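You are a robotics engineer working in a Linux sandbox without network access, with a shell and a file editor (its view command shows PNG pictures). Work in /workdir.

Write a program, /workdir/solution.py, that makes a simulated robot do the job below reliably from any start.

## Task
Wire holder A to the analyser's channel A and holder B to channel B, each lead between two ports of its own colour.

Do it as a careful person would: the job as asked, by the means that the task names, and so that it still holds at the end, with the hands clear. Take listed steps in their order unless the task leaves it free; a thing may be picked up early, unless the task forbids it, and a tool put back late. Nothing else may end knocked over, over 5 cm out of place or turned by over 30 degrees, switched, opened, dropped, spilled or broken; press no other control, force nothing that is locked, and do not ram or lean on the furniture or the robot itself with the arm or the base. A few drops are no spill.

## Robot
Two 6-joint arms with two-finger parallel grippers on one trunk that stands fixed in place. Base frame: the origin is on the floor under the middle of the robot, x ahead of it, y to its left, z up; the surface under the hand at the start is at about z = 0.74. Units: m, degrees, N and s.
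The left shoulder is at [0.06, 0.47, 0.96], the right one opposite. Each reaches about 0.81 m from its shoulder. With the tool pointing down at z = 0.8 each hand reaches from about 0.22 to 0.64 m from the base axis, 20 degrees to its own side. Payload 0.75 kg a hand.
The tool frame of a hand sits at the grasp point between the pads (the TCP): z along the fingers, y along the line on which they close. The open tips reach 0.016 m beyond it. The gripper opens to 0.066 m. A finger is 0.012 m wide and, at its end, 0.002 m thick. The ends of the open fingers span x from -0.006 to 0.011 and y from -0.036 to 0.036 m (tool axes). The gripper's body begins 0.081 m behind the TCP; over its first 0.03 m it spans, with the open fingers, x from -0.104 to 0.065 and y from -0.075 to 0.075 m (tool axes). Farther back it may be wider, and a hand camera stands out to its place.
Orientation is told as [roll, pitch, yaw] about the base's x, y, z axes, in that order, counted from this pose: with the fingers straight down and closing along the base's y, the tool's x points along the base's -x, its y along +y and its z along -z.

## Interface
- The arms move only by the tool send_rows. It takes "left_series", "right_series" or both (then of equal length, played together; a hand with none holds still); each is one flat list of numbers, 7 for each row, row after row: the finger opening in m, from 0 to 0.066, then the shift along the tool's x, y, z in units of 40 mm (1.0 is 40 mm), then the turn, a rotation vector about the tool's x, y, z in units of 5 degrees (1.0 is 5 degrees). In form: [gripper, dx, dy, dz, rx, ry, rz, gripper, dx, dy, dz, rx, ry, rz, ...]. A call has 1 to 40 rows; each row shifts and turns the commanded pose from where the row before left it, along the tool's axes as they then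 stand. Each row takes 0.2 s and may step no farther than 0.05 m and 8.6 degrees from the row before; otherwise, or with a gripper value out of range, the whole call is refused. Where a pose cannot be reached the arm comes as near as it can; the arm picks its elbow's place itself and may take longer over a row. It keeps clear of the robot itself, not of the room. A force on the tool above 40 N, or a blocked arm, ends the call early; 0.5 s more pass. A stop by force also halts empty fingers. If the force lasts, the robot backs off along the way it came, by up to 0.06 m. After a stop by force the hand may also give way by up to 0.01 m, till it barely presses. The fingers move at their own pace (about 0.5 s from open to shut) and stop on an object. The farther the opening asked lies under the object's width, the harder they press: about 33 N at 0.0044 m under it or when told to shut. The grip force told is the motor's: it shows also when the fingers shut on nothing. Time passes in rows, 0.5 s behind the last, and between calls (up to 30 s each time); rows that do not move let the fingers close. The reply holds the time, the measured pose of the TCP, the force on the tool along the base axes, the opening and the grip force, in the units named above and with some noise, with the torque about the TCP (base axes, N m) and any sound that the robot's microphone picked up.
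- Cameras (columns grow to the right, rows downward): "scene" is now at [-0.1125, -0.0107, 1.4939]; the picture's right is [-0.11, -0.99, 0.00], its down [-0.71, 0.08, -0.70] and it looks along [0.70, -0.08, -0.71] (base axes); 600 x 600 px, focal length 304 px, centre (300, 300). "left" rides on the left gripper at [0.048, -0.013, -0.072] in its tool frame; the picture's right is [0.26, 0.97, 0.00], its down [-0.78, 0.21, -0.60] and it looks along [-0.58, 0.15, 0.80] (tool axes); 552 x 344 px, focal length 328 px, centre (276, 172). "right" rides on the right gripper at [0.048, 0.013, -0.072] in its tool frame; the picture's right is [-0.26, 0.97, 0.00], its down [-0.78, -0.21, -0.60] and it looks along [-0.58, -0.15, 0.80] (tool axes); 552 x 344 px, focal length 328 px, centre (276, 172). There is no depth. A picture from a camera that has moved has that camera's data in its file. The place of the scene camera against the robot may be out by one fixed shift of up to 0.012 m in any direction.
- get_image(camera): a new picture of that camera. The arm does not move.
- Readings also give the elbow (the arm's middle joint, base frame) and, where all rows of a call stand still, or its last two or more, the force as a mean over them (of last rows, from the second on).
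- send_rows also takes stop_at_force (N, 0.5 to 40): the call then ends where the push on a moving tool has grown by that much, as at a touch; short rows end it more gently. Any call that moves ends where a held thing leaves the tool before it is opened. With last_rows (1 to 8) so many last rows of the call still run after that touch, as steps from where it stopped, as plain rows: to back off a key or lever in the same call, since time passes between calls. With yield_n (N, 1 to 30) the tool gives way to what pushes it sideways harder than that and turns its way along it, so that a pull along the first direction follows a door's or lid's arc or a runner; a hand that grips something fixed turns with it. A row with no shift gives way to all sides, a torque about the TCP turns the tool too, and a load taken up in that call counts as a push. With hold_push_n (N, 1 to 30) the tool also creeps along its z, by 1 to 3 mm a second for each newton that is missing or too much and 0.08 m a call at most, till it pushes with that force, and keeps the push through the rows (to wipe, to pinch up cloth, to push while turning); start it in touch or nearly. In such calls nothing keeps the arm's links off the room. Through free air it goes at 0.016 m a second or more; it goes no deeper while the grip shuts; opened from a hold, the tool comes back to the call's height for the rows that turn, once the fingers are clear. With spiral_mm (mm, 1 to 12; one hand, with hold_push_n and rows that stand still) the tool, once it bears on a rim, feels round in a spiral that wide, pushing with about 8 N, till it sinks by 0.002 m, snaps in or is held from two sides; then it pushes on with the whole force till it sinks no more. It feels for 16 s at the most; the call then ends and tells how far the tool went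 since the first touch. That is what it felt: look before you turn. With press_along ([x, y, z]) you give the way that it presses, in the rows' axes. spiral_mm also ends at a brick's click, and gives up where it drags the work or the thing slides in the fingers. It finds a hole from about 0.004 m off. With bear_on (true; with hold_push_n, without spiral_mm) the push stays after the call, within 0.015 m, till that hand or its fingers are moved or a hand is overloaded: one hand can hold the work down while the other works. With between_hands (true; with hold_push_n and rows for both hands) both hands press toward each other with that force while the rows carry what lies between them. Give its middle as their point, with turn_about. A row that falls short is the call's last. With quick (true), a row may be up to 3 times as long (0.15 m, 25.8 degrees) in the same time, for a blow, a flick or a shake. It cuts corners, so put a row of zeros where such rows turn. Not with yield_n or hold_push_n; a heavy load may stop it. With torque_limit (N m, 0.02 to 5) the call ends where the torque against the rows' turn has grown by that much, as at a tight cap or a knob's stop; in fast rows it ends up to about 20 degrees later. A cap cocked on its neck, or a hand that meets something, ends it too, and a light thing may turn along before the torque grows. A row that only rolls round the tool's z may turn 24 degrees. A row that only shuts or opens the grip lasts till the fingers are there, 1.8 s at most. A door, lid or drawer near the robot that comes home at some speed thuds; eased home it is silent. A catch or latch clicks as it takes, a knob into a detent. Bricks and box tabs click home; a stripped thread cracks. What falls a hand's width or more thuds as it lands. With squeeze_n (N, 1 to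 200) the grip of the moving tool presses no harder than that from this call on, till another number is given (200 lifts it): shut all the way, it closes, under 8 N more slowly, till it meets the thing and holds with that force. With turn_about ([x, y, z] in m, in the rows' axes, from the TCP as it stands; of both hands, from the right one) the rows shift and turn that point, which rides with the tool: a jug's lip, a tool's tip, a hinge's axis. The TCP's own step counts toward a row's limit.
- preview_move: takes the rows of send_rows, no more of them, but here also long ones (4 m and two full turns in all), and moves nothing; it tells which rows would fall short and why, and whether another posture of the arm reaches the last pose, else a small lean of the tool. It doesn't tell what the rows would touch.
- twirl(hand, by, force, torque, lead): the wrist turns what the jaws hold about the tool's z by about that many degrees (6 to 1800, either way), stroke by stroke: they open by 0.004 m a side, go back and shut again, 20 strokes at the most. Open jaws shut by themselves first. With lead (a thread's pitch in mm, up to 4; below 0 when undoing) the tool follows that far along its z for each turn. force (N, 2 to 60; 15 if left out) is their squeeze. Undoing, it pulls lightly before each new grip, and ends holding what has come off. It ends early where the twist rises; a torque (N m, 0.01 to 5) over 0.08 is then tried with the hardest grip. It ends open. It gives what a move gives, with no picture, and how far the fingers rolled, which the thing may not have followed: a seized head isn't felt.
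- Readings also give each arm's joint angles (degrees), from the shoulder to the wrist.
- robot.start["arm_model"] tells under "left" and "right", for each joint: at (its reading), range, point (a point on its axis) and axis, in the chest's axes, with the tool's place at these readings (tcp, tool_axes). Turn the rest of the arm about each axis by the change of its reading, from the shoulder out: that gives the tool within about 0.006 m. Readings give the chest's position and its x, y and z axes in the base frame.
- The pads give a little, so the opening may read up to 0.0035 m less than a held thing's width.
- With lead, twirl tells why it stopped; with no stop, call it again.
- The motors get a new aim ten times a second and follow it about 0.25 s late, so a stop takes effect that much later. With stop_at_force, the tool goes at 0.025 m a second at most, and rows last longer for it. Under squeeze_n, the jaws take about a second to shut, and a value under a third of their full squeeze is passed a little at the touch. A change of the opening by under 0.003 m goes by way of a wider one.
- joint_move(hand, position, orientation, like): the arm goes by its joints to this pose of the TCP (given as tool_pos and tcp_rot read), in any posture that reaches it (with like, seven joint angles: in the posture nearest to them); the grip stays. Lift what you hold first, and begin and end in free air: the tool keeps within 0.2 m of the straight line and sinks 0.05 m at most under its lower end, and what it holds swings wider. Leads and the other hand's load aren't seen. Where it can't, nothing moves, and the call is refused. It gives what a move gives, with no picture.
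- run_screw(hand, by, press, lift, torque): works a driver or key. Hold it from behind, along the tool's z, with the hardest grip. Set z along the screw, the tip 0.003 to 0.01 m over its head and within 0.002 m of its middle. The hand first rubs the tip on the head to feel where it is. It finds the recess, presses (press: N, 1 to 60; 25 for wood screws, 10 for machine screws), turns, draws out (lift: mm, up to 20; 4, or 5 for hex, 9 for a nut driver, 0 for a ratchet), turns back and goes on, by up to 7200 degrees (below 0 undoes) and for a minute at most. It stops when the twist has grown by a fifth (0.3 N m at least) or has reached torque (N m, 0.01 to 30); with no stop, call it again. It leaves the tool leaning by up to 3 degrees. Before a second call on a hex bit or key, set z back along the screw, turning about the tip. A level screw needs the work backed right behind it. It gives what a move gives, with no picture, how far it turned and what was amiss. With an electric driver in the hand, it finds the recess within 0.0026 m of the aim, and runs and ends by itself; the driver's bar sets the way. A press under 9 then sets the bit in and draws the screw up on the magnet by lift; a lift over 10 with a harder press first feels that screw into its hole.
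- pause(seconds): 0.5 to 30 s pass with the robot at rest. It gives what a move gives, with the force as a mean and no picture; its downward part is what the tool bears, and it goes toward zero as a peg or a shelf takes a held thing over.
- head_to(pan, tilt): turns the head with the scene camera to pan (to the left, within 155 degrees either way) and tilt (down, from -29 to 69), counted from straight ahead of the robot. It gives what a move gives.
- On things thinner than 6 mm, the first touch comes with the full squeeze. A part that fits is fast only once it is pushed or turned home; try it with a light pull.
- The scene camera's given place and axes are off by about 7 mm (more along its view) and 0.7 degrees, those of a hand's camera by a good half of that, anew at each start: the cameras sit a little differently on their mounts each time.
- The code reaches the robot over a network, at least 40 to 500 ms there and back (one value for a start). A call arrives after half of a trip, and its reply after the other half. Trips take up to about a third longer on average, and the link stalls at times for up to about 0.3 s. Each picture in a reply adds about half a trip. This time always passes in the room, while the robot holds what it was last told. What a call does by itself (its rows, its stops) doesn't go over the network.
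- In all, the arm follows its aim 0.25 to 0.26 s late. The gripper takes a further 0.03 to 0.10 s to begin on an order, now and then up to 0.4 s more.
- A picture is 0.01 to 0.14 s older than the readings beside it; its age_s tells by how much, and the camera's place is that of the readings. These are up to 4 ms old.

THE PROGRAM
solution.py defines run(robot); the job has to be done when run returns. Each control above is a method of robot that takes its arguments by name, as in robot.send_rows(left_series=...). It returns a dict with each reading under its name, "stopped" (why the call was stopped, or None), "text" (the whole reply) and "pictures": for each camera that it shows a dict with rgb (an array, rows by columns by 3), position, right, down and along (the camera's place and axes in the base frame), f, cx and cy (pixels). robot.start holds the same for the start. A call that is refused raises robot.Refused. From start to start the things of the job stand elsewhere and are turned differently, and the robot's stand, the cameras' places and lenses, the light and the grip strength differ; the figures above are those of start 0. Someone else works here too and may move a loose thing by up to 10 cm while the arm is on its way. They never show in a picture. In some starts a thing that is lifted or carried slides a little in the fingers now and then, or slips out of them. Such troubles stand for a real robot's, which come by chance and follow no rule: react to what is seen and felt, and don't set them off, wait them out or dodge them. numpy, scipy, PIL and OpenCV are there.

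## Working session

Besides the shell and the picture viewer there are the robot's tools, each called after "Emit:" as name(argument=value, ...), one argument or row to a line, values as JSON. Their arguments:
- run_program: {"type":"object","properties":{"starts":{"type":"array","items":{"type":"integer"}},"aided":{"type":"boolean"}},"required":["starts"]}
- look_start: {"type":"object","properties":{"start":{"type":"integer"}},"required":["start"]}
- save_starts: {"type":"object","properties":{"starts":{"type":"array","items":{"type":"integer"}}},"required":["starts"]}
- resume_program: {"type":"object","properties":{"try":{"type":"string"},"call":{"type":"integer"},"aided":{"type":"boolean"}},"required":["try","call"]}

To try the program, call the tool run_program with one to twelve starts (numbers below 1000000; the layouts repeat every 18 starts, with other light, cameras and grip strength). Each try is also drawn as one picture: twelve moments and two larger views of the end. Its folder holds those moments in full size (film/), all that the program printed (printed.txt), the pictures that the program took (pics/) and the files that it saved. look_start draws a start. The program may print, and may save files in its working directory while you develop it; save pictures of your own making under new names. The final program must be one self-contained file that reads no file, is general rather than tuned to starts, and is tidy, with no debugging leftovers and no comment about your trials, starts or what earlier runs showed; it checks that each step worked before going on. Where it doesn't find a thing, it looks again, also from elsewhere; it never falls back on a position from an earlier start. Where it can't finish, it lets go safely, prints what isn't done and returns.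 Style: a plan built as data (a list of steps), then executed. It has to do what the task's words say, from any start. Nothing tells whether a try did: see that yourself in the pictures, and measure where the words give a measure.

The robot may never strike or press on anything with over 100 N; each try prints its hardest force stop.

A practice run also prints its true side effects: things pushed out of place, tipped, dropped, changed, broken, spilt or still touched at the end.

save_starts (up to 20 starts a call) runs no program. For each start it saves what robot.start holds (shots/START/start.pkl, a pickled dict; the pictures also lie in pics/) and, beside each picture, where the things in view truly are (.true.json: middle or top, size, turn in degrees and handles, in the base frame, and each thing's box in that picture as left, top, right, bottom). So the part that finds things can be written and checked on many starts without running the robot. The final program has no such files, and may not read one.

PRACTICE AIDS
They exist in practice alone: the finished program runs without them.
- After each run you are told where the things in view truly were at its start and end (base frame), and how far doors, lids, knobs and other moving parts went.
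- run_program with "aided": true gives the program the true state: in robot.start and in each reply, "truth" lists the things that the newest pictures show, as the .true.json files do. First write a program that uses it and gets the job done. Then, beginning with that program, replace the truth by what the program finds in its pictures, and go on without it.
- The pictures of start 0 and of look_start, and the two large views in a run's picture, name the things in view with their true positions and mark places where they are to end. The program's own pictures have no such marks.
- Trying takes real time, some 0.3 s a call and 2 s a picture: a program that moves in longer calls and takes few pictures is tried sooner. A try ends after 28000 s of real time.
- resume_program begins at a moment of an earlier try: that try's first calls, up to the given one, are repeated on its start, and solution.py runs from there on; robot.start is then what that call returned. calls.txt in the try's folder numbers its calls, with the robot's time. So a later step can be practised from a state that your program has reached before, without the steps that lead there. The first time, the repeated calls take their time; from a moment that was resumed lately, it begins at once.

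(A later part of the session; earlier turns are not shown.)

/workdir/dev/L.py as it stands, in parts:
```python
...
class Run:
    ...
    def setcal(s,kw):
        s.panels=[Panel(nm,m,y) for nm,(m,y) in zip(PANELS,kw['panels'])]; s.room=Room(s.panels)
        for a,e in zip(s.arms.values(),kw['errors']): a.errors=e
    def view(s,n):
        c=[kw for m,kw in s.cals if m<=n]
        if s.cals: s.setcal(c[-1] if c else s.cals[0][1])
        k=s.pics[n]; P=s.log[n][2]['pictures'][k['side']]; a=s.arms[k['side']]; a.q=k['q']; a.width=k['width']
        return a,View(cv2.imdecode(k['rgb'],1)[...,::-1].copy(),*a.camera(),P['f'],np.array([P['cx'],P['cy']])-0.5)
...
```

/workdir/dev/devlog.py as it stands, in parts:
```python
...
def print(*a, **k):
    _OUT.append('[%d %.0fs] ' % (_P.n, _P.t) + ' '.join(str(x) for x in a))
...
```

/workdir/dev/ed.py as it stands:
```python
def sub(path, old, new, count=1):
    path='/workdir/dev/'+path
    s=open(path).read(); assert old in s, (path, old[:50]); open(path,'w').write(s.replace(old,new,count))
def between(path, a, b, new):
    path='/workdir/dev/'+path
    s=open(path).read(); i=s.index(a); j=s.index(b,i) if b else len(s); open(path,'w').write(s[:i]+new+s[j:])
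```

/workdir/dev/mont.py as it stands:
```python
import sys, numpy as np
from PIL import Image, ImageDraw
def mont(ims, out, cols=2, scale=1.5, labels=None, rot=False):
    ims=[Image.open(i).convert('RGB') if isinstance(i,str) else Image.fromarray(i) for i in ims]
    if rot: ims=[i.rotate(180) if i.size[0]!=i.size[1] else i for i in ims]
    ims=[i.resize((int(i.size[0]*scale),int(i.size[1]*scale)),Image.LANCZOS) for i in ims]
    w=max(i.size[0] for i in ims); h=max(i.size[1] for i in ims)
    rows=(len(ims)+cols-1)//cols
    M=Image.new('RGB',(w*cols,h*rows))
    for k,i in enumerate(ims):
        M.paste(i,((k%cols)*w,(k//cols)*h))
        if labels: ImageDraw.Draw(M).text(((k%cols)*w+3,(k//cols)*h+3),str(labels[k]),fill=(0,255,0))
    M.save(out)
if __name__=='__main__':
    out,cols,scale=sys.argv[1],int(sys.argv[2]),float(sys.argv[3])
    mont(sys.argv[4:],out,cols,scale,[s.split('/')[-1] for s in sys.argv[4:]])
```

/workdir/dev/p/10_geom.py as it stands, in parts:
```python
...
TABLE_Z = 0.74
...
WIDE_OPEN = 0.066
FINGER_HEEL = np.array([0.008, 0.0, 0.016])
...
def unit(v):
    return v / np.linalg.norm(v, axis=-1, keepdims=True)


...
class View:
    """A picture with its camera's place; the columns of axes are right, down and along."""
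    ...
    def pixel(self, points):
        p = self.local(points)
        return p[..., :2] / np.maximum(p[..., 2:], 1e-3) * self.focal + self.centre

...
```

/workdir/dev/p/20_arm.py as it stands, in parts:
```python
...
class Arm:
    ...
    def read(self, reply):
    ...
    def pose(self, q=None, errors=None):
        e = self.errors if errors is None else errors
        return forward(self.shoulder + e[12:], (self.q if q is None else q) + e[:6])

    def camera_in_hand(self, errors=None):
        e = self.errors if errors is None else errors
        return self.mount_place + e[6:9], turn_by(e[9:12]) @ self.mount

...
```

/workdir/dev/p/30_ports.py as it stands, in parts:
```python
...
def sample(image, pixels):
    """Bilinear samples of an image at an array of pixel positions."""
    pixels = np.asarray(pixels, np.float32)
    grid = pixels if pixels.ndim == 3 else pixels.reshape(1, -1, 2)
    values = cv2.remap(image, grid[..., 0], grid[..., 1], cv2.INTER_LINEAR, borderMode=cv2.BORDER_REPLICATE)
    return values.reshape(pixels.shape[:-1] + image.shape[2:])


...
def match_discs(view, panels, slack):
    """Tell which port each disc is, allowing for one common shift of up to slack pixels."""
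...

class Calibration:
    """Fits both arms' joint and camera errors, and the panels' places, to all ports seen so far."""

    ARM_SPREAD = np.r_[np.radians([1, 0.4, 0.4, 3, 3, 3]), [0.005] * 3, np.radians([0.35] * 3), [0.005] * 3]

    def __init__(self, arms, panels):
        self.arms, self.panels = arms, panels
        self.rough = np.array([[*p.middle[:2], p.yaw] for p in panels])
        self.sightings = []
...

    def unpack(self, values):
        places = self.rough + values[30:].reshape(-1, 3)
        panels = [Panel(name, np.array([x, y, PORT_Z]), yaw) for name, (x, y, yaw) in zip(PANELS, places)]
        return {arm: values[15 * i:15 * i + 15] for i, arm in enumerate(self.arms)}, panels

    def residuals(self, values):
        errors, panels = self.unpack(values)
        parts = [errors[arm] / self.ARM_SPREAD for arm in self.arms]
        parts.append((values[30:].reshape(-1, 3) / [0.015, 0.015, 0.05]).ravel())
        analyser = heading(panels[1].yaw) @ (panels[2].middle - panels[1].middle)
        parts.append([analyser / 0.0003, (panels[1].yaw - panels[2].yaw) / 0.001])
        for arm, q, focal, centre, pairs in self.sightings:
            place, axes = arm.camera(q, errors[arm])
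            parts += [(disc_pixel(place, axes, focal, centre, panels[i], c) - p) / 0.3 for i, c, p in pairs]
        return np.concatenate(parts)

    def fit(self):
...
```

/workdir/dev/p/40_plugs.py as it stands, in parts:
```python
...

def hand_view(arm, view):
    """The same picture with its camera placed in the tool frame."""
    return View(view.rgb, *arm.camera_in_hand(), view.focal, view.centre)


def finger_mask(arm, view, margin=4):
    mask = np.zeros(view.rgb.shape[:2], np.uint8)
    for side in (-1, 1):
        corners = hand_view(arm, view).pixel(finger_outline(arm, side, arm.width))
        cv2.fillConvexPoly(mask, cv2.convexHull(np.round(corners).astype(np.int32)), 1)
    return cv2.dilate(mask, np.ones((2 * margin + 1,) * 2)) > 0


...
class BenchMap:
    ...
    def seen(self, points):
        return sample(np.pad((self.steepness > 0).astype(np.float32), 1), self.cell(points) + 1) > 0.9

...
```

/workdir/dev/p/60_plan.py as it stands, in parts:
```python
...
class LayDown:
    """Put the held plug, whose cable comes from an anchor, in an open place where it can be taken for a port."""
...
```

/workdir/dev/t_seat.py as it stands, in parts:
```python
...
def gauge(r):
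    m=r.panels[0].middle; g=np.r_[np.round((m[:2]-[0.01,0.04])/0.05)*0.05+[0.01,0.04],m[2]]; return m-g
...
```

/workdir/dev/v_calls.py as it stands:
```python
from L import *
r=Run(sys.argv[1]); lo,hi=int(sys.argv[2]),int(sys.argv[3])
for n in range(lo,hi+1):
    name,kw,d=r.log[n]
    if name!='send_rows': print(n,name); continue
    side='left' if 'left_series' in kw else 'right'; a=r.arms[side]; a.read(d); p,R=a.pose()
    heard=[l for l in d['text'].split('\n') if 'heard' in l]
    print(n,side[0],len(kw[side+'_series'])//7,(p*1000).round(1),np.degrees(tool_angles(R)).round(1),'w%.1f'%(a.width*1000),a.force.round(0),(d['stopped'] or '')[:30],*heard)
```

Emit:
run_program(
  starts=[1,2,4,5,6,7,8,9],
  aided=true,
)

```text
start 1: the program ran to its end; ended at 886 s after 634 calls; force stops 0; side effects: none; picture: runs/011_start1/film.png
truly, at the start (base frame, m): red lead middle [0.278, 0.086, 0.743]; red plug middle [0.288, 0.252, 0.746], turned 112.0 degrees; red plug middle [0.267, -0.081, 0.746], turned 156.0 degrees; black lead middle [0.414, 0.073, 0.743]; black plug middle [0.398, 0.239, 0.746], turned 82.0 degrees; black plug middle [0.436, -0.093, 0.746], turned -178.0 degrees; yellow lead middle [0.48, 0.208, 0.743]; yellow plug middle [0.521, 0.368, 0.746], turned 150.0 degrees; yellow plug middle [0.439, 0.047, 0.746], turned 82.0 degrees; red lead middle [0.468, -0.233, 0.743]; red plug middle [0.479, -0.066, 0.746], turned 112.0 degrees; red plug middle [0.457, -0.4, 0.746], turned 156.0 degrees; black lead middle [0.394, -0.275, 0.743]; black plug middle [0.376, -0.109, 0.746], turned 135.0 degrees; black plug middle [0.412, -0.441, 0.746], turned -176.0 degrees; yellow lead middle [0.333, -0.331, 0.743]
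truly, at the end (base frame, m): red lead middle [0.423, 0.13, 0.772]; red plug middle [0.499, 0.23, 0.785], turned -89.0 degrees; red plug middle [0.499, 0.025, 0.785], turned 90.0 degrees; black lead middle [0.423, 0.09, 0.776]; black plug middle [0.499, 0.19, 0.785], turned -91.0 degrees; black plug middle [0.499, -0.015, 0.785], turned -88.0 degrees; yellow lead middle [0.426, 0.056, 0.769]; yellow plug middle [0.497, 0.15, 0.785], turned 89.0 degrees; yellow plug middle [0.497, -0.055, 0.785], turned -91.0 degrees; red lead middle [0.425, -0.244, 0.768]; red plug middle [0.499, -0.145, 0.785], turned 92.0 degrees; red plug middle [0.499, -0.35, 0.785], turned 90.0 degrees; black lead middle [0.424, -0.284, 0.773]; black plug middle [0.499, -0.185, 0.785], turned -90.0 degrees; black plug middle [0.499, -0.39, 0.785], turned -90.0 degrees; yellow lead middle [0.423, -0.325, 0.772]
[634 885s] Not done: []

start 2: the program ran to its end; ended at 838 s after 619 calls; force stops 0; side effects: none; picture: runs/011_start2/film.png
truly, at the start (base frame, m): red lead middle [0.331, 0.062, 0.743]; red plug middle [0.316, 0.228, 0.746], turned 121.0 degrees; red plug middle [0.347, -0.104, 0.746], turned 165.0 degrees; black lead middle [0.42, 0.085, 0.743]; black plug middle [0.437, 0.251, 0.746], turned 123.0 degrees; black plug middle [0.403, -0.081, 0.746], turned 172.0 degrees; yellow lead middle [0.497, 0.014, 0.743]; yellow plug middle [0.517, 0.179, 0.746], turned 158.0 degrees; yellow plug middle [0.478, -0.151, 0.746], turned 135.0 degrees; red lead middle [0.381, -0.373, 0.743]; red plug middle [0.334, -0.213, 0.746], turned 134.0 degrees; red plug middle [0.428, -0.534, 0.746], turned 175.0 degrees; black lead middle [0.475, -0.406, 0.743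]; black plug middle [0.484, -0.239, 0.746], turned 128.0 degrees; black plug middle [0.466, -0.572, 0.746], turned 165.0 degrees; yellow lead middle [0.435, -0.502, 0.743]
truly, at the end (base frame, m): red lead middle [0.473, 0.031, 0.775]; red plug middle [0.549, 0.13, 0.785], turned 86.0 degrees; black lead middle [0.473, -0.008, 0.775]; black plug middle [0.549, 0.09, 0.785], turned -90.0 degrees; black plug middle [0.549, -0.115, 0.785], turned -90.0 degrees; yellow lead middle [0.474, -0.049, 0.773]; yellow plug middle [0.548, 0.05, 0.785], turned -85.0 degrees; red lead middle [0.474, -0.345, 0.771]; red plug middle [0.548, -0.45, 0.785], turned 91.0 degrees; black lead middle [0.474, -0.385, 0.77]; black plug middle [0.549, -0.49, 0.785], turned -91.0 degrees; yellow lead middle [0.485, -0.431, 0.781]; yellow plug middle [0.547, -0.53, 0.785], turned 88.0 degrees; sealed battery carton middle [0.49, 0.482, 0.8], turned 0.0 degrees; sealed battery carton middle [0.49, 0.538, 0.8], turned 0.0 degrees; carton comb middle [0.49, 0.51, 0.755], turned -90.0 degrees
[619 838s] Not done: []

start 4: the program ran to its end; ended at 720 s after 566 calls; force stops 1, the hardest at 40 N; side effects: none; picture: runs/011_start4/film.png
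truly, at the start (base frame, m): red lead middle [0.363, 0.139, 0.743]; red plug middle [0.401, 0.302, 0.746], turned 102.0 degrees; red plug middle [0.325, -0.023, 0.746], turned 146.0 degrees; black lead middle [0.464, 0.221, 0.743]; black plug middle [0.432, 0.384, 0.746], turned 177.0 degrees; black plug middle [0.499, 0.058, 0.746], turned 153.0 degrees; yellow lead middle [0.464, 0.175, 0.744]; yellow plug middle [0.482, 0.34, 0.746], turned 177.0 degrees; yellow plug middle [0.44, 0.011, 0.746], turned -7.0 degrees; red lead middle [0.356, -0.239, 0.743]; red plug middle [0.366, -0.072, 0.746], turned 112.0 degrees; red plug middle [0.346, -0.406, 0.746], turned 155.0 degrees; black lead middle [0.455, -0.305, 0.743]; black plug middle [0.427, -0.14, 0.746], turned 139.0 degrees; black plug middle [0.482, -0.47, 0.746], turned -173.0 degrees; yellow lead middle [0.326, -0.408, 0.743]
truly, at the end (base frame, m): red lead middle [0.427, 0.127, 0.765]; red plug middle [0.498, 0.025, 0.785], turned 93.0 degrees; black lead middle [0.428, 0.095, 0.764]; black plug middle [0.499, 0.19, 0.785], turned -88.0 degrees; black plug middle [0.498, -0.015, 0.785], turned -92.0 degrees; yellow lead middle [0.433, 0.058, 0.771]; yellow plug middle [0.497, 0.15, 0.785], turned -89.0 degrees; yellow plug middle [0.497, -0.054, 0.785], turned -92.0 degrees; red lead middle [0.423, -0.245, 0.772]; black lead middle [0.424, -0.285, 0.77]; black plug middle [0.499, -0.39, 0.785], turned -89.0 degrees; yellow lead middle [0.425, -0.327, 0.774]; yellow plug middle [0.498, -0.43, 0.785], turned -89.0 degrees; sealed battery carton middle [0.44, 0.582, 0.8], turned 0.0 degrees; sealed battery carton middle [0.44, 0.638, 0.8], turned 0.0 degrees; carton comb middle [0.44, 0.61, 0.755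], turned -90.0 degrees
[566 720s] Not done: []

start 5: the program ran to its end; ended at 2463 s after 1768 calls; force stops 3, the hardest at 46 N; side effects: none; picture: runs/011_start5/film.png
truly, at the start (base frame, m): red lead middle [0.32, 0.055, 0.743]; red plug middle [0.324, 0.221, 0.746], turned 114.0 degrees; red plug middle [0.316, -0.112, 0.746], turned 158.0 degrees; black lead middle [0.454, 0.158, 0.743]; black plug middle [0.437, 0.321, 0.746], turned 2.0 degrees; black plug middle [0.481, -0.005, 0.746], turned 169.0 degrees; yellow lead middle [0.45, 0.146, 0.744]; yellow plug middle [0.501, 0.303, 0.746], turned 168.0 degrees; yellow plug middle [0.395, -0.01, 0.746], turned -18.0 degrees; red lead middle [0.373, -0.433, 0.743]; red plug middle [0.367, -0.266, 0.746], turned 171.0 degrees; red plug middle [0.379, -0.6, 0.746], turned 159.0 degrees; black lead middle [0.442, -0.443, 0.743]; black plug middle [0.43, -0.276, 0.746], turned 133.0 degrees; black plug middle [0.453, -0.61, 0.746], turned -178.0 degrees; yellow lead middle [0.365, -0.295, 0.745]
truly, at the end (base frame, m): red lead middle [0.333, 0.117, 0.743]; red plug middle [0.434, 0.236, 0.746], turned -62.0 degrees; red plug middle [0.311, -0.043, 0.746], turned -174.0 degrees; black lead middle [0.438, 0.151, 0.753]; black plug middle [0.498, 0.14, 0.785], turned 89.0 degrees; black plug middle [0.398, 0.031, 0.747], turned -85.0 degrees; yellow lead middle [0.434, 0.009, 0.764]; yellow plug middle [0.498, 0.1, 0.785], turned 88.0 degrees; red lead middle [0.433, -0.301, 0.768]; red plug middle [0.499, -0.195, 0.785], turned 91.0 degrees; red plug middle [0.498, -0.4, 0.785], turned 91.0 degrees; black lead middle [0.447, -0.347, 0.769]; black plug middle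 [0.499, -0.235, 0.785], turned 90.0 degrees; black plug middle [0.498, -0.44, 0.785], turned 88.0 degrees; yellow lead middle [0.332, -0.28, 0.743]; yellow plug middle [0.394, -0.141, 0.746], turned -32.0 degrees
[1768 2463s] Not done: ['the red port of holder A', 'the red port of channel A', 'the black port of channel A', 'the yellow port of channel B', 'the yellow port of holder B']

start 6: the program ran to its end; ended at 1027 s after 612 calls; force stops 0; side effects: none; picture: runs/011_start6/film.png
truly, at the start (base frame, m): red lead middle [0.303, 0.102, 0.743]; red plug middle [0.321, 0.268, 0.746], turned 109.0 degrees; red plug middle [0.285, -0.064, 0.746], turned 153.0 degrees; black lead middle [0.375, 0.174, 0.743]; black plug middle [0.354, 0.339, 0.746], turned 136.0 degrees; black plug middle [0.395, 0.008, 0.746], turned -175.0 degrees; yellow lead middle [0.457, 0.102, 0.743]; yellow plug middle [0.486, 0.265, 0.746], turned 155.0 degrees; yellow plug middle [0.428, -0.062, 0.746], turned 131.0 degrees; red lead middle [0.468, -0.367, 0.746]; red plug middle [0.456, -0.2, 0.746], turned -176.0 degrees; red plug middle [0.481, -0.533, 0.746], turned 5.0 degrees; black lead middle [0.44, -0.297, 0.743]; black plug middle [0.412, -0.133, 0.746], turned 173.0 degrees; black plug middle [0.468, -0.462, 0.746], turned 18.0 degrees; yellow lead middle [0.331, -0.292, 0.743]
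truly, at the end (base frame, m): red lead middle [0.422, 0.13, 0.776]; red plug middle [0.498, 0.23, 0.785], turned 62.0 degrees; red plug middle [0.499, 0.025, 0.785], turned 88.0 degrees; black lead middle [0.425, 0.095, 0.774]; black plug middle [0.498, 0.19, 0.785], turned -90.0 degrees; black plug middle [0.498, -0.014, 0.785], turned -91.0 degrees; yellow lead middle [0.425, 0.051, 0.771]; yellow plug middle [0.497, 0.15, 0.785], turned 90.0 degrees; yellow plug middle [0.497, -0.055, 0.785], turned -90.0 degrees; red lead middle [0.427, -0.249, 0.768]; red plug middle [0.499, -0.145, 0.785], turned 90.0 degrees; red plug middle [0.499, -0.35, 0.785], turned 90.0 degrees; black lead middle [0.429, -0.282, 0.768]; black plug middle [0.497, -0.185, 0.785], turned -91.0 degrees; black plug middle [0.499, -0.39, 0.785], turned -89.0 degrees; yellow lead middle [0.423, -0.324, 0.775]
[612 1027s] Not done: []

start 7: the program ran to its end; ended at 1258 s after 1003 calls; force stops 3, the hardest at 40 N; side effects: none; picture: runs/011_start7/film.png
truly, at the start (base frame, m): red lead middle [0.292, 0.015, 0.745]; red plug middle [0.306, 0.181, 0.746], turned 174.0 degrees; red plug middle [0.288, -0.152, 0.746], turned -1.0 degrees; black lead middle [0.342, 0.086, 0.743]; black plug middle [0.39, 0.245, 0.746], turned 141.0 degrees; black plug middle [0.293, -0.074, 0.746], turned -7.0 degrees; yellow lead middle [0.449, 0.119, 0.743]; yellow plug middle [0.479, 0.282, 0.746], turned 154.0 degrees; yellow plug middle [0.419, -0.045, 0.746], turned 131.0 degrees; red lead middle [0.422, -0.21, 0.744]; red plug middle [0.458, -0.046, 0.746], turned 167.0 degrees; red plug middle [0.388, -0.373, 0.746], turned -4.0 degrees; black lead middle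 [0.419, -0.332, 0.743]; black plug middle [0.436, -0.166, 0.746], turned -12.0 degrees; black plug middle [0.404, -0.498, 0.746], turned 174.0 degrees; yellow lead middle [0.313, -0.355, 0.743]
truly, at the end (base frame, m): red lead middle [0.425, 0.125, 0.776]; red plug middle [0.499, 0.23, 0.785], turned -91.0 degrees; red plug middle [0.499, 0.025, 0.785], turned 90.0 degrees; black lead middle [0.422, 0.09, 0.776]; black plug middle [0.499, 0.19, 0.785], turned -90.0 degrees; black plug middle [0.498, -0.015, 0.785], turned -91.0 degrees; yellow lead middle [0.426, 0.052, 0.77]; yellow plug middle [0.497, 0.15, 0.785], turned 88.0 degrees; yellow plug middle [0.498, -0.055, 0.785], turned -90.0 degrees; red lead middle [0.426, -0.245, 0.768]; black lead middle [0.435, -0.292, 0.77]; black plug middle [0.499, -0.185, 0.785], turned -90.0 degrees; black plug middle [0.499, -0.39, 0.785], turned -95.0 degrees; yellow lead middle [0.431, -0.326, 0.776]; yellow plug middle [0.498, -0.225, 0.785], turned -88.0 degrees; yellow plug middle [0.498, -0.43, 0.785], turned -93.0 degrees
[1003 1258s] Not done: []

start 8: the program ran to its end; ended at 1222 s after 736 calls; force stops 40, the hardest at 40 N; side effects: none; picture: runs/011_start8/film.png
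truly, at the start (base frame, m): red lead middle [0.325, 0.252, 0.743]; red plug middle [0.315, 0.419, 0.746], turned 119.0 degrees; red plug middle [0.335, 0.085, 0.746], turned 163.0 degrees; black lead middle [0.414, 0.191, 0.743]; black plug middle [0.4, 0.357, 0.746], turned 145.0 degrees; black plug middle [0.428, 0.024, 0.746], turned 177.0 degrees; yellow lead middle [0.436, 0.252, 0.744]; yellow plug middle [0.485, 0.409, 0.746], turned 161.0 degrees; yellow plug middle [0.382, 0.097, 0.746], turned -23.0 degrees; red lead middle [0.29, -0.184, 0.743]; red plug middle [0.286, -0.017, 0.746], turned 119.0 degrees; red plug middle [0.295, -0.351, 0.746], turned 160.0 degrees; black lead middle [0.367, -0.227, 0.743]; black plug middle [0.372, -0.06, 0.746], turned 130.0 degrees; black plug middle [0.361, -0.394, 0.746], turned 167.0 degrees; yellow lead middle [0.314, -0.393, 0.743]
truly, at the end (base frame, m): red lead middle [0.325, 0.252, 0.743]; red plug middle [0.315, 0.419, 0.746], turned 119.0 degrees; red plug middle [0.335, 0.085, 0.746], turned 163.0 degrees; black lead middle [0.414, 0.191, 0.743]; black plug middle [0.4, 0.357, 0.746], turned 145.0 degrees; black plug middle [0.428, 0.024, 0.746], turned 177.0 degrees; yellow lead middle [0.436, 0.252, 0.744]; yellow plug middle [0.485, 0.409, 0.746], turned 161.0 degrees; yellow plug middle [0.382, 0.097, 0.746], turned -23.0 degrees; red lead middle [0.29, -0.184, 0.743]; red plug middle [0.286, -0.017, 0.746], turned 125.0 degrees; red plug middle [0.295, -0.351, 0.746], turned 6.0 degrees; black lead middle [0.346, -0.221, 0.746]; black plug middle [0.339, -0.078, 0.746], turned 9.0 degrees; black plug middle [0.259, -0.3, 0.746], turned 137.0 degrees; yellow lead middle [0.314, -0.393, 0.743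]
port of channel A', 'the red port of channel B', 'the black port of channel B', 'the yellow port of channel B', 'the red port of holder B', 'the black port of holder B', 'the yellow port of holder B']

start 9: the program ran to its end; ended at 843 s after 631 calls; force stops 0; side effects: none; picture: runs/011_start9/film.png
truly, at the start (base frame, m): red lead middle [0.28, 0.122, 0.743]; red plug middle [0.272, 0.289, 0.746], turned 118.0 degrees; red plug middle [0.288, -0.045, 0.746], turned 162.0 degrees; black lead middle [0.419, 0.206, 0.743]; black plug middle [0.468, 0.366, 0.746], turned 112.0 degrees; black plug middle [0.37, 0.047, 0.746], turned 161.0 degrees; yellow lead middle [0.493, 0.175, 0.743]; yellow plug middle [0.519, 0.339, 0.746], turned 155.0 degrees; yellow plug middle [0.467, 0.011, 0.746], turned 132.0 degrees; red lead middle [0.399, -0.223, 0.743]; red plug middle [0.419, -0.057, 0.746], turned 109.0 degrees; red plug middle [0.38, -0.389, 0.746], turned 153.0 degrees; black lead middle [0.467, -0.3, 0.743]; black plug middle [0.484, -0.134, 0.746], turned 124.0 degrees; black plug middle [0.45, -0.466, 0.746], turned 172.0 degrees; yellow lead middle [0.292, -0.31, 0.743]
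truly, at the end (base frame, m): red lead middle [0.424, 0.129, 0.769]; red plug middle [0.498, 0.23, 0.785], turned 88.0 degrees; red plug middle [0.498, 0.025, 0.785], turned -89.0 degrees; black lead middle [0.424, 0.092, 0.771]; black plug middle [0.499, 0.19, 0.785], turned 91.0 degrees; black plug middle [0.498, -0.015, 0.785], turned 89.0 degrees; yellow lead middle [0.428, 0.055, 0.769]; yellow plug middle [0.497, 0.15, 0.785], turned 89.0 degrees; yellow plug middle [0.497, -0.055, 0.785], turned -93.0 degrees; red lead middle [0.424, -0.244, 0.776]; red plug middle [0.499, -0.145, 0.785], turned -88.0 degrees; red plug middle [0.499, -0.35, 0.785], turned -48.0 degrees; black lead middle [0.425, -0.286, 0.772]; black plug middle [0.499, -0.185, 0.785], turned -90.0 degrees; black plug middle [0.499, -0.39, 0.785], turned 89.0 degrees; yellow lead middle [0.423, -0.324, 0.774]
[631 843s] Not done: []
```

```bash
cd /workdir/runs; for s in 1 2 4 6 7 9; do echo == $s; grep -E "anew|Letting|pushed False|Drag" 011_start$s/out.txt | grep -v PLAN | cut -c1-140; grep -c "LayDown(" 011_start$s/out.txt; done; echo == 8; grep -v PLAN 011_start8/out.txt | head -14 | cut -c1-200
```

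```text
== 1
6
== 2
[352 474s] Planning anew: the black port of holder B cannot be reached with this grip.
[387 530s] Planning anew: the black port of holder B cannot be reached with this grip.
4
== 4
2
== 6
6
== 7
[158 217s]    pushed False snap depth 12.4 [ 0.5 -0.5] roll 0 F [-2.  5.  8.]
[165 226s] Planning anew: the plug is no longer in the black port of channel B.
[193 265s] Planning anew: the fingers did not get hold of the black lead.
[221 308s] Planning anew: the fingers did not get hold of the black lead.
[237 329s]   Drag(black [ 0.441 -0.187] -> [ 0.337 -0.233] r)
[247 347s] Planning anew: the fingers did not get hold of the black lead.
[263 370s]   Drag(black [ 0.423 -0.292] -> [ 0.387 -0.446] r)
[273 390s] Planning anew: the fingers did not get hold of the black lead.
[289 413s]   Drag(black [ 0.431 -0.203] -> [ 0.353 -0.198] r)
[358 498s]    pushed False snap depth 11.2 [ 0.1 -0.4] roll 0 F [-26.  -5.  10.]
[379 517s]    pushed False snap depth 11.0 [0.1 1.5] roll 0 F [-25.  -1.  -8.]
[400 535s]    pushed False snap depth 11.1 [0.2 1.1] roll 0 F [-28.  -7.   6.]
[404 540s] Planning anew: the plug does not snap into the black port of channel B.
[705 905s]    pushed False snap depth 10.4 [-0.  -1.3] roll 10 F [-27.  -1.   9.]
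[721 921s]    pushed False snap depth 9.4 [ 0.2 -0.8] roll 10 F [1. 1. 4.]
[732 931s]    pushed False snap depth 9.4 [0.  2.2] roll 10 F [-4. -4.  6.]
[736 936s] Planning anew: the plug does not snap into the yellow port of channel A.
[868 1098s]    pushed False enter depth 1.8 [-1.2  2.9] roll 0 F [-14.   1.   2.]
[886 1115s]    pushed False enter depth 1.6 [-0.3  4. ] roll 0 F [-13.   0.   2.]
4
== 9
[130 193s] Planning anew: the fingers did not get hold of the black lead.
[146 216s]   Drag(black [ 0.461 -0.237] -> [ 0.357 -0.253] r)
[332 451s] Planning anew: the red plug is not free to be gripped.
2
== 8
[44 74s] cal misfit 0.10 [10, 10]
[57 94s]   Take(black [ 0.361 -0.395] yaw-90 s1.09 r t18 r0 a-4 c0.0)
[69 114s]    pinched [ 0.3624 -0.3947  0.746 ] w0.0108 t18 r0 err [-0.8  1.7 -0.5]
[70 116s]   LayDown([ 0.268 -0.293] yaw-90)
[90 144s]   Take(yellow [ 0.293 -0.559] yaw-98 s0.94 r t11 r-8 a-4 c0.5)
[92 152s] Planning anew: the right arm was stopped on its way: stopped in row 17 (right hand): the force on the tool passed its limit at 40 N (the readings are from after the stop); the commanded pose
[105 169s]   Take(yellow [ 0.293 -0.558] yaw-96 s1.02 r t11 r-8 a-4 c0.5)
[107 177s] Planning anew: the right arm was stopped on its way: stopped in row 18 (right hand): the force on the tool passed its limit at 40 N (the readings are from after the stop); the commanded pos
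[120 194s]   Take(yellow [ 0.293 -0.558] yaw-98 s1.03 r t11 r-8 a-4 c0.4)
[122 202s] Planning anew: the right arm was stopped on its way: stopped in row 17 (right hand): the force on the tool passed its limit at 40 N (the readings are from after the stop); the commanded pos
[135 220s]   Take(yellow [ 0.293 -0.559] yaw-98 s1.00 r t11 r-8 a-4 c0.4)
[137 227s] Planning anew: the right arm was stopped on its way: stopped in row 17 (right hand): the force on the tool passed its limit at 40 N (the readings are from after the stop); the commanded pos
[150 245s]   Take(yellow [ 0.293 -0.558] yaw-96 s0.97 r t11 r-8 a-4 c0.5)
[152 253s] Planning anew: the right arm was stopped on its way: stopped in row 17 (right hand): the force on the tool passed its limit at 40 N (the readings are from after the stop); the commanded pos
```

```bash
cd /workdir/runs; grep -v -E "PLAN|pinched|pushed True| fit " 011_start5/out.txt | cut -c1-110 | head -75
```

```text
[42 69s] cal misfit 0.07 [10, 9]
[55 89s]   Take(black [ 0.446 -0.611] yaw-84 s1.13 r t11 r0 a-4 c0.2)
[68 108s]   Seat(3black)
[90 132s]   Take(black [ 0.426 -0.283] yaw96 s1.18 r t26 r-8 a-4 c0.4)
[100 147s] Planning anew: the fingers did not get hold of the black lead.
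[116 170s]   Take(black [ 0.433 -0.282] yaw92 s1.18 r t26 r-8 a-4 c0.5)
[127 188s] Planning anew: the fingers did not get hold of the black lead.
[143 210s]   Take(black [ 0.433 -0.282] yaw92 s1.18 r t26 r-8 a-4 c0.5)
[154 228s] Planning anew: the fingers did not get hold of the black lead.
[170 251s]   Drag(black [ 0.431 -0.326] -> [ 0.353 -0.431] r)
[200 296s]   Take(black [ 0.363 -0.387] yaw82 s1.02 r t18 r8 a-10 c3.3)
[213 315s]   Seat(2black)
[246 353s]   Take(yellow [ 0.419 -0.145] yaw72 s1.18 r t11 r0 a-1 c0.5)
[257 368s]   Seat(2yellow)
[257 368s] Planning anew: the yellow port of channel B cannot be reached with this grip.
[257 368s]   LayDown([ 0.387 -0.129] yaw60)
[276 395s]   Take(red [ 0.372 -0.601] yaw-88 s1.20 r t11 r-8 a-4 c0.4)
[289 414s]   Seat(3red)
[309 437s]   Take(red [ 0.364 -0.272] yaw88 s1.18 r t18 r8 a-4 c0.3)
[319 451s] Planning anew: the fingers did not get hold of the red lead.
[335 473s]   Take(red [ 0.381 -0.271] yaw72 s1.19 r t18 r8 a-4 c0.6)
[346 488s] Planning anew: the fingers did not get hold of the red lead.
[362 510s]   Take(red [ 0.379 -0.272] yaw72 s1.19 r t18 r8 a-4 c0.9)
[373 527s] Planning anew: the fingers did not get hold of the red lead.
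[389 549s]   Take(red [ 0.377 -0.271] yaw72 s1.20 r t18 r8 a-4 c0.6)
[400 565s] Planning anew: the fingers did not get hold of the red lead.
[416 587s]   Drag(red [ 0.354 -0.33 ] -> [ 0.336 -0.484] r)
[425 602s] Planning anew: the fingers did not get hold of the red lead.
[441 623s]   Drag(red [ 0.351 -0.349] -> [ 0.336 -0.502] r)
[450 639s] Planning anew: the fingers did not get hold of the red lead.
[466 661s]   Drag(red [ 0.361 -0.312] -> [ 0.404 -0.164] r)
[475 675s] Planning anew: the fingers did not get hold of the red lead.
[491 697s]   Drag(red [ 0.36  -0.386] -> [ 0.387 -0.502] r)
[520 742s]   Take(red [ 0.369 -0.398] yaw94 s1.19 r t18 r0 a-4 c0.1)
[532 759s] Planning anew: the fingers did not get hold of the red lead.
[548 782s]   Take(red [ 0.367 -0.397] yaw94 s1.19 r t18 r0 a-4 c0.2)
[558 797s] Planning anew: the fingers did not get hold of the red lead.
[574 820s]   Take(red [ 0.366 -0.397] yaw94 s1.19 r t18 r0 a-4 c0.2)
[586 839s]   Seat(2red)
[618 877s]   Take(yellow [ 0.386 -0.128] yaw62 s1.17 r t11 r0 a-1 c2.6)
[631 894s]   Seat(2yellow)
[631 894s] Planning anew: the yellow port of channel B cannot be reached with this grip.
[631 894s]   LayDown([ 0.42  -0.164] yaw60)
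[651 921s]   Take(yellow [ 0.422 -0.162] yaw46 s1.15 r t11 r0 a-4 c3.2)
[664 938s]   Seat(2yellow)
[664 938s] Planning anew: the yellow port of channel B cannot be reached with this grip.
[664 938s]   LayDown([ 0.387 -0.147] yaw60)
[683 965s]   Take(yellow [ 0.389 -0.146] yaw58 s1.17 r t11 r0 a-4 c2.9)
[694 979s] Planning anew: the fingers did not get hold of the yellow lead.
[710 1000s]   Take(yellow [ 0.389 -0.146] yaw58 s1.18 r t11 r0 a-1 c2.6)
[721 1016s] Planning anew: the fingers did not get hold of the yellow lead.
[737 1037s]   Take(black [ 0.479 -0.006] yaw-82 s1.11 l t26 r0 a-4 c0.6)
[749 1058s]   LayDown([0.353 0.084] yaw-90)
[769 1088s]   Take(yellow [0.5   0.298] yaw74 s1.18 l t18 r0 a-4 c0.0)
[782 1108s]   Seat(0yellow)
[804 1131s]   Take(yellow [ 0.394 -0.009] yaw-112 s1.15 l t34 r0 a-10 c2.9)
[816 1150s]   Seat(1yellow)
[831 1169s]    pushed False enter depth 2.0 [ 1.4 -4.1] roll -30 F [-12.  -6.  -1.]
[867 1211s]   Take(black [0.447 0.316] yaw96 s1.20 l t18 r0 a-4 c0.0)
[880 1232s]   Seat(0black)
[898 1252s]    pushed False enter depth 1.0 [-3.  8.] roll 0 F [-11.  -1.  -1.]
[927 1280s]   Take(black [0.348 0.037] yaw-172 s1.06 r t11 r-15 a-4 c1.6)
[931 1292s] Planning anew: the black plug is not free to be gripped.
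[945 1316s]   Take(black [0.348 0.034] yaw-180 s1.11 r t11 r-8 a-4 c0.9)
[956 1336s] Planning anew: the fingers did not get hold of the black lead.
[972 1363s]   Take(black [0.353 0.025] yaw-172 s1.03 r t11 r-8 a-4 c1.2)
[983 1384s] Planning anew: the fingers did not get hold of the black lead.
[1000 1412s]   Take(red [ 0.312 -0.111] yaw-92 s1.20 r t18 r0 a-10 c1.0)
[1011 1431s] Planning anew: the fingers did not get hold of the red lead.
[1027 1454s]   Take(black [0.353 0.017] yaw-158 s0.88 r t5 r-8 a-10 c1.7)
[1031 1468s] Planning anew: the black plug is not free to be gripped.
[1045 1492s]   Take(red [0.323 0.216] yaw88 s1.19 l t18 r0 a-1 c1.4)
[1057 1513s]   Seat(0red)
[1073 1530s]    pushed False enter depth 1.4 [-0.8  9.2] roll 0 F [-16.   2.  -2.]
[1093 1550s]    pushed False enter depth 1.3 [-1.1  6.5] roll 0 F [-10.  -4.  -0.]
```

```bash
cd /workdir/dev; python3 v_calls.py 011_start5 93 101; python3 v_calls.py 011_start5 313 320; python3 v_calls.py 011_start8 91 93;  python3 v_calls.py 011_start7 186 193; python3 v_calls.py 011_start9 124 130; python3 - <<'E'
from t_seat import *
for s in (1,2,4,5,6,7,8,9):
    r=Run(f'011_start{s}'); print(s,[(a.errors[6:9]*1000).round(1) for a in r.arms.values()],[np.degrees(a.errors[:6]).round(1) for a in r.arms.values()],(gauge(r)*1000).round(0)[:2])
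E
grep -E "fit|pinched" ../runs/011_start5/out.txt | head -14 | cut -c1-100
```

```text
93 r 10 [ 424.5 -284.2  789. ] [94.4 26.5 -7.8] w22.7 [1. 0. 2.] 
94 r 3 [ 426.6 -284.7  769.9] [93.9 26.2 -7.3] w22.7 [-5. -2.  4.] 
95 r 1 [ 429.7 -284.8  771.1] [94.1 26.  -7.8] w22.7 [-2.  1. -4.] 
96 r 1 [ 430.  -283.7  771.7] [93.8 26.5 -7.9] w22.7 [ 8.  2. -5.] 
97 r 2 [ 431.9 -284.   766.8] [93.6 26.7 -8. ] w22.7 [-6. -2.  3.] 
98 r 2 [ 432.1 -284.1  762.7] [94.1 26.4 -8. ] w23.0 [-8. -5. 10.] 
99 r 1 [ 432.4 -284.   762.6] [94.  26.6 -8.2] w23.8 [-4. -6. 14.] 
100 r 1 [ 432.3 -284.1  762.4] [93.9 26.6 -8.1] w23.2 [-2. -6. 20.] 
101 r 1 [ 432.3 -283.2  763.4] [93.7 27.1 -8. ] w22.8 [-5. -2.  2.] 
313 r 3 [ 384.9 -265.   772.1] [71.8 18.5  8.6] w23.4 [-2. -2.  4.] 
314 r 1 [ 385.2 -266.7  771.6] [71.8 18.1  8.3] w23.4 [ 2.  0. -3.] 
315 r 1 [ 385.2 -265.8  771.8] [72.  18.2  8.2] w23.4 [-0.  0. -6.] 
316 r 2 [ 383.2 -264.   766.4] [72.  18.6  8.6] w23.4 [ 1. -1.  3.] 
317 r 2 [ 383.7 -265.1  762.3] [72.6 18.6  8. ] w22.9 [-6. -4. 12.] 
318 r 1 [ 384.  -265.2  762.1] [72.4 18.6  8.1] w22.4 [-12.  -6.  18.] 
319 r 1 [ 384.1 -265.1  762.1] [72.2 18.6  8.1] w22.3 [-12.  -8.  20.] 
320 r 1 [ 384.  -264.7  762.7] [71.9 18.8  8.5] w23.2 [ 2.  0. -0.] 
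91 l 6 [ 257.5  499.8 1058.7] [ 0.1  0.1 -0.4] w66.0 [ 5. -1.  4.] 
92 r 22 [ 295.3 -519.6  906.6] [-69.4 -11.2   1.4] w65.7 [-2.  2. -3.] stopped in row 17 (right hand)
93 r 13 [ 304.3  -78.8 1049.8] [ -0.4 -27.6  -1.3] w65.7 [-10. -12.  -6.] 
186 r 4 [ 448.6 -157.6  765.5] [ 34.9  15.5 -14.5] w23.1 [-5. -6.  4.] 
187 r 4 [ 449.  -157.9  765.8] [ 34.9  15.5 -14.4] w23.1 [-2. -0. -1.] 
188 r 4 [ 449.2 -156.5  766.9] [ 35.   15.7 -14.6] w23.1 [-0.  1. -2.] 
189 r 4 [ 451.3 -157.6  762. ] [ 34.9  16.  -14.3] w23.1 [-5. -4.  4.] 
190 r 4 [ 447.6 -152.6  759.5] [ 35.7  16.  -14.2] w23.1 [-13.  -3.  18.] 
191 r 4 [ 448.  -152.5  759.4] [ 35.6  16.1 -14.2] w22.9 [-13.  -3.  19.] 
192 r 4 [ 448.  -152.6  759.3] [ 35.6  16.1 -14.1] w22.9 [-11.  -1.  20.] 
193 r 5 [ 447.8 -151.5  756.4] [ 35.3  16.3 -13.8] w0.0 [-7.  2. 14.] 
124 get_image
125 r 8 [ 461.7 -141.8  784.7] [ 88.1   5.1 -33.2] w22.7 [-5. -4.  3.] 
126 r 3 [ 468.5 -142.5  770.7] [ 88.1   5.1 -33.1] w22.7 [-6. -3.  4.] 
127 r 2 [ 473.2 -143.3  763.9] [ 88.1   5.1 -33. ] w22.7 [-5. -4.  4.] 
128 r 1 [ 475.6 -142.7  762.7] [ 88.1   5.3 -33.3] w22.7 [-10.  -6.  10.] 
129 r 1 [ 477.3 -141.7  762.6] [ 87.9   5.2 -33.2] w22.4 [-11.  -8.  11.] 
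130 r 1 [ 478.1 -141.6  762.7] [ 87.9   5.2 -33.4] w22.4 [-6. -1. 13.] 
1 [array([-7.5, -1.2,  4.2]), array([-3.6, -0.9,  3.9])] [array([ 1.7,  0.2,  0.3, -4.3, -0.3,  3.3]), array([ 0. , -0.4,  0.6,  1.4, -4.6,  2.1])] [1. 2.]
2 [array([ 5.5,  1.2, -8.1]), array([ 1.1, -0.4, -0.6])] [array([-0.9,  0.1, -0.2,  1.6, -2. , -1.4]), array([-0.3,  0. ,  0.1,  0.2, -1. , -1.4])] [ 7. -5.]
4 [array([-4.1, -0.9, -2.5]), array([ 1.9,  3. , -4.7])] [array([-0.3, -0.4,  0.4,  1.1, -1.3,  0.1]), array([ 0.7,  0.7, -0.1, -2.5,  0.5,  0.8])] [4. 2.]
5 [array([ 4. ,  1.5, -8.9]), array([ 0.8,  0.1, -3.1])] [array([ 0.5, -0. ,  0.2, -2.5, -0.4, -2.2]), array([ 0.2,  0.1,  0.5, -1.8,  0.3, -0.3])] [-1. -4.]
6 [array([-2.6,  4.3,  0.5]), array([-3.5, -3.2, -2.1])] [array([-0.2, -0.1, -0.2,  2.8, -2.1, -0.5]), array([ 0.4, -0.1,  0. , -0.9, -3.4,  1.2])] [10.  5.]
7 [array([-0.1, -2.8,  2.6]), array([ 8.8, -0.4, -4. ])] [array([-0.3,  0.3,  0.3,  1.7,  0.9, -2.7]), array([ 1.1,  0.4, -0.1, -3.1,  0.2,  2.6])] [-4.  1.]
8 [array([-1. , -3.8,  1.8]), array([-0.3,  0.1,  3.1])] [array([-0.4, -0.4,  0. ,  0.1, -2. ,  0.5]), array([ 1. ,  0.1, -0.1, -3.1, -1. ,  1.9])] [ 3. -2.]
9 [array([-4.8, -0.2,  6.4]), array([ 2.4, -4.6, -3.2])] [array([-1. ,  1.1, -0.6,  3.3, -0.9,  1.1]), array([ 0.2, -0.5,  0.3, -0.6, -0.8, -2.3])] [ 1. -0.]
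[42 69s] cal misfit 0.07 [10, 9]
[67 107s]    pinched [ 0.4471 -0.6102  0.746 ] w0.0107 t11 r0 err [2.5 2.2 1.1]
[70 113s]    fit black 0.90 along 1.7 across -0.6 side 0.0 pitch 1.3
[180 268s]    pinched [ 0.4309 -0.3256  0.746 ] w0.0020 t18 r0 err [0.3 2.6 2.1]
[212 314s]    pinched [ 0.3631 -0.3852  0.746 ] w0.0107 t18 r8 err [1.8 2.7 2. ]
[215 320s]    fit black 0.90 along 0.7 across 1.9 side -0.0 pitch -1.9
[256 368s]    pinched [ 0.4191 -0.1452  0.746 ] w0.0105 t11 r0 err [-3.   2.9  2.7]
[288 413s]    pinched [ 0.3721 -0.6012  0.746 ] w0.0107 t11 r-8 err [3.3 3.1 0.8]
[291 419s]    fit red 0.95 along -0.3 across 0.2 side 0.1 pitch 1.3
[501 713s]    pinched [ 0.3596 -0.3863  0.746 ] w0.0019 t18 r0 err [-1.8  1.8  2.5]
[585 838s]    pinched [ 0.3671 -0.3952  0.746 ] w0.0103 t18 r0 err [-1.3 -0.   2.2]
[588 845s]    fit red 0.93 along -1.6 across 0.9 side 0.2 pitch 0.5
[630 893s]    pinched [ 0.3871 -0.1262  0.746 ] w0.0108 t11 r0 err [1.1 3.1 3. ]
[663 937s]    pinched [ 0.4241 -0.1612  0.746 ] w0.0109 t11 r0 err [1.1 3.7 2.6]
```

```bash
cd /workdir/dev; cat > t_fing.py <<'E'
from L import *
def lightest(r,side):
    ns=[n for n in r.pics if n<=r.cals[0][0] and r.pics[n]['side']==side]
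    V=[r.view(n)[1] for n in ns]
    S=np.array([v.rgb.astype(np.float32).max(axis=2) for v in V])
    return np.percentile(S,75,axis=0),np.mean([r.pics[n]['width'] for n in ns]),V[0]
if __name__=='__main__':
  ims=[];lab=[]
  for path,side in (('011_start5','right'),('011_start1','left'),('011_start7','right')):
    r=Run(path); im,w,v=lightest(r,side); a=r.arms[side]; hv=hand_view(a,v)
    for sg in (-1,1):
        K=5; big=cv2.cvtColor(cv2.resize((255*(im/255)**0.7).astype(np.uint8),None,fx=K,fy=K,interpolation=cv2.INTER_CUBIC),cv2.COLOR_GRAY2RGB)
        P=hv.pixel(np.array([[x,sg*(w/2+y),z] for x,y,z in ((0.008,0,0.016),(-0.0022,0,0.016),(0.008,0.002,0.016),(-0.0022,0.002,0.016))]))
        for q,c in zip(P,((255,0,0),(0,255,0),(255,0,255),(0,255,255))): cv2.circle(big,tuple(np.round((q+0.5)*K-0.5).astype(int)),3,c,-1)
        x0,y0=(P[0]-[40,60]).astype(int); ims.append(big[y0*K:(y0+80)*K,x0*K:(x0+80)*K][::-1,::-1].copy() if 0 else big[(y0+25)*K:(y0+105)*K,x0*K:(x0+80)*K][::-1,::-1].copy()); lab.append(path[4:]+side)
  mont(ims,'/tmp/a.png',3,1,lab)
E
rm -f /tmp/a.png; python3 t_fing.py
```

```text
(no output)
```

View /tmp/a.png

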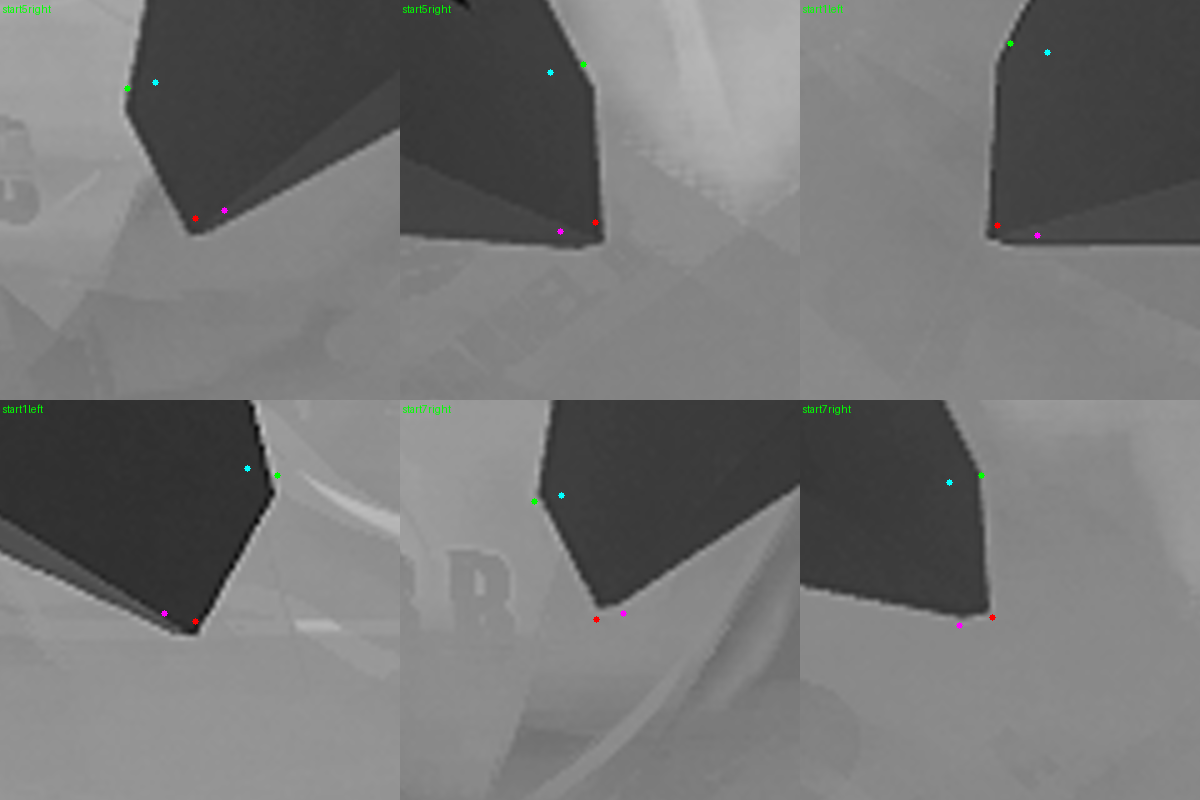

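```bash
cd /workdir/dev; python3 - <<'E'
from ed import *
between('p/30_ports.py','class Calibration:','    def unpack','''def heel_points(opening):
    return FINGER_HEEL + np.outer([-0.5, 0.5], [0.0, opening, 0.0])


def find_heels(arm, views):
    """The pixels of the open fingers' foremost corners, which stay dark while all else changes; or None."""
    lightest = np.percentile([view.rgb.max(axis=2) for view in views], 75, axis=0).astype(np.float32)
    camera = hand_view(arm, views[0])
    around = np.stack(np.meshgrid(*[np.arange(-30, 30, 0.2)] * 2), axis=-1)
    heels = []
    for heel, outer in zip(heel_points(WIDE_OPEN), heel_points(WIDE_OPEN + 0.004)):
        middle = camera.pixel(heel)
        outward = unit(unit(middle - camera.pixel(heel - [0.002, 0, 0])) + 0.6 * unit(middle - camera.pixel(outer)))
        shades = sample(lightest, middle + around)
        dark, light = np.percentile(shades, [5, 60])
        inside = around[shades < (dark + light) / 2]
        if dark > 0.7 * light or np.abs(inside[np.argmax(inside @ outward)]).max() > 25:
            return None
        heels.append(middle + inside[np.argmax(inside @ outward)])
    return np.array(heels)


class Calibration:
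    """Fits both arms' joint and camera errors, and the panels' places, to the ports and fingertips seen."""

    ARM_SPREAD = np.r_[np.radians([1, 0.4, 0.4, 3, 3, 3]), [0.005] * 3, np.radians([0.35] * 3), [0.005] * 3]

    def __init__(self, arms, panels):
        self.arms, self.panels = arms, panels
        self.rough = np.array([[*p.middle[:2], p.yaw] for p in panels])
        self.sightings, self.fingertips = [], []
        self.misfit = np.inf

    def add(self, arm, view, slack):
        pairs = match_discs(view, self.panels, slack)
        if len(pairs) >= (2 if slack > 12 else 1):
            self.sightings.append((arm, arm.q.copy(), view.focal, view.centre, pairs))
        return pairs

    def add_fingertips(self, arm, views, opening):
        heels = find_heels(arm, views)
        if heels is not None:
            self.fingertips.append((arm, views[0], opening, heels))

''')
sub('p/30_ports.py','''        for arm, q, focal, centre, pairs in self.sightings:
''','''        for arm, view, opening, heels in self.fingertips:
            camera = View(None, *arm.camera_in_hand(errors[arm]), view.focal, view.centre)
            parts.append((camera.pixel(heel_points(opening)) - heels).ravel() / 0.5)
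        for arm, q, focal, centre, pairs in self.sightings:
''')
s=open('p/40_plugs.py').read(); i=s.index('def hand_view'); j=s.index('def finger_mask')
hv=s[i:j]; open('p/40_plugs.py','w').write(s[:i]+s[j:]); open('p/20_arm.py','a').write('\n'+hv)
E
cat > t_cal2.py <<'E'
from t_seat import *
import L
def recal(r,fingers=True):
    r.setcal(r.cals[0][1]); arms=list(r.arms.values()); ns=[n for n in r.pics if n<=r.cals[0][0]]
    c=Calibration(arms,list(r.panels)); V={a:[] for a in arms}; W={a:[] for a in arms}
    for n in ns:
        a,v=r.view(n); c.add(a,v,20); V[a].append(v); W[a].append(a.width)
    res=[]
    for a in arms:
        h=find_heels(a,V[a]); res.append(None if h is None else (h-hand_view(a,V[a][0]).pixel(heel_points(np.mean(W[a])))).ravel())
        if fingers: c.add_fingertips(a,V[a],np.mean(W[a]))
    c.misfit=0.1; c.fit(); return c,res
def touches(r):
    out={'left':[],'right':[]}
    for n,(name,kw,d) in enumerate(r.log):
        if name!='send_rows': continue
        side='left' if 'left_series' in kw else 'right'; a=r.arms[side]; a.read(d)
        if a.force[2]>13 and 0.015<a.width<0.03:
            p,R=a.pose(); z=min((p+R@np.array([x,s*(a.width/2+0.001),0.016]))[2] for x in (0.008,-0.0022) for s in (-1,1))
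            if z<0.75: out[side].append((z-TABLE_Z)*1000)
    return ' '.join('%s %.1f±%.1f(%d)'%(k[0],np.median(v),np.std(v),len(v)) for k,v in out.items() if v)
def one(path):
    r=Run(path); t=touches(r); c,res=recal(r)
    return path[4:],t,touches(r),'%.2f'%c.misfit,res
if __name__=='__main__':
    from multiprocessing import Pool
    R=Pool(2).map(one,['010_start0','010_start3']+[f'011_start{s}' for s in (1,2,4,5,6,7,8,9)])
    for o in R: print(*o[:4],sep=' | ')
    for k in (0,1): A=np.array([o[4][k] for o in R if o[4][k] is not None]); print(len(A),A.mean(0).round(1),A.std(0).round(1))
E
python3 t_cal2.py
```

```text
start0 |  |  | 0.09
start3 | r -0.3±0.0(1) | r -1.3±0.0(1) | 0.12
start1 | l 2.2±0.1(2) | l 1.6±0.1(2) | 0.17
start2 |  |  | 0.05
start4 | r 2.0±0.6(9) | r 1.8±0.6(9) | 0.12
start5 | l 1.4±0.6(13) r 3.2±0.7(71) | l 0.7±0.6(13) r 1.9±0.6(71) | 0.10
start6 | l 0.9±0.0(1) | l 1.0±0.0(1) | 0.16
start7 | l 0.3±0.1(3) r -0.7±0.4(8) | l 0.3±0.1(3) r 0.2±0.4(8) | 0.07
start8 |  |  | 0.12
start9 | l 3.2±0.0(3) r 0.9±0.2(3) | l 3.1±0.0(3) r -0.2±0.1(3) | 0.12
10 [ 0.1 -2.1  0.6 -0.8] [1.1 0.9 0.7 1.1]
10 [-0.3 -0.3  1.1 -1.3] [1.  1.8 1.5 1.9]
```

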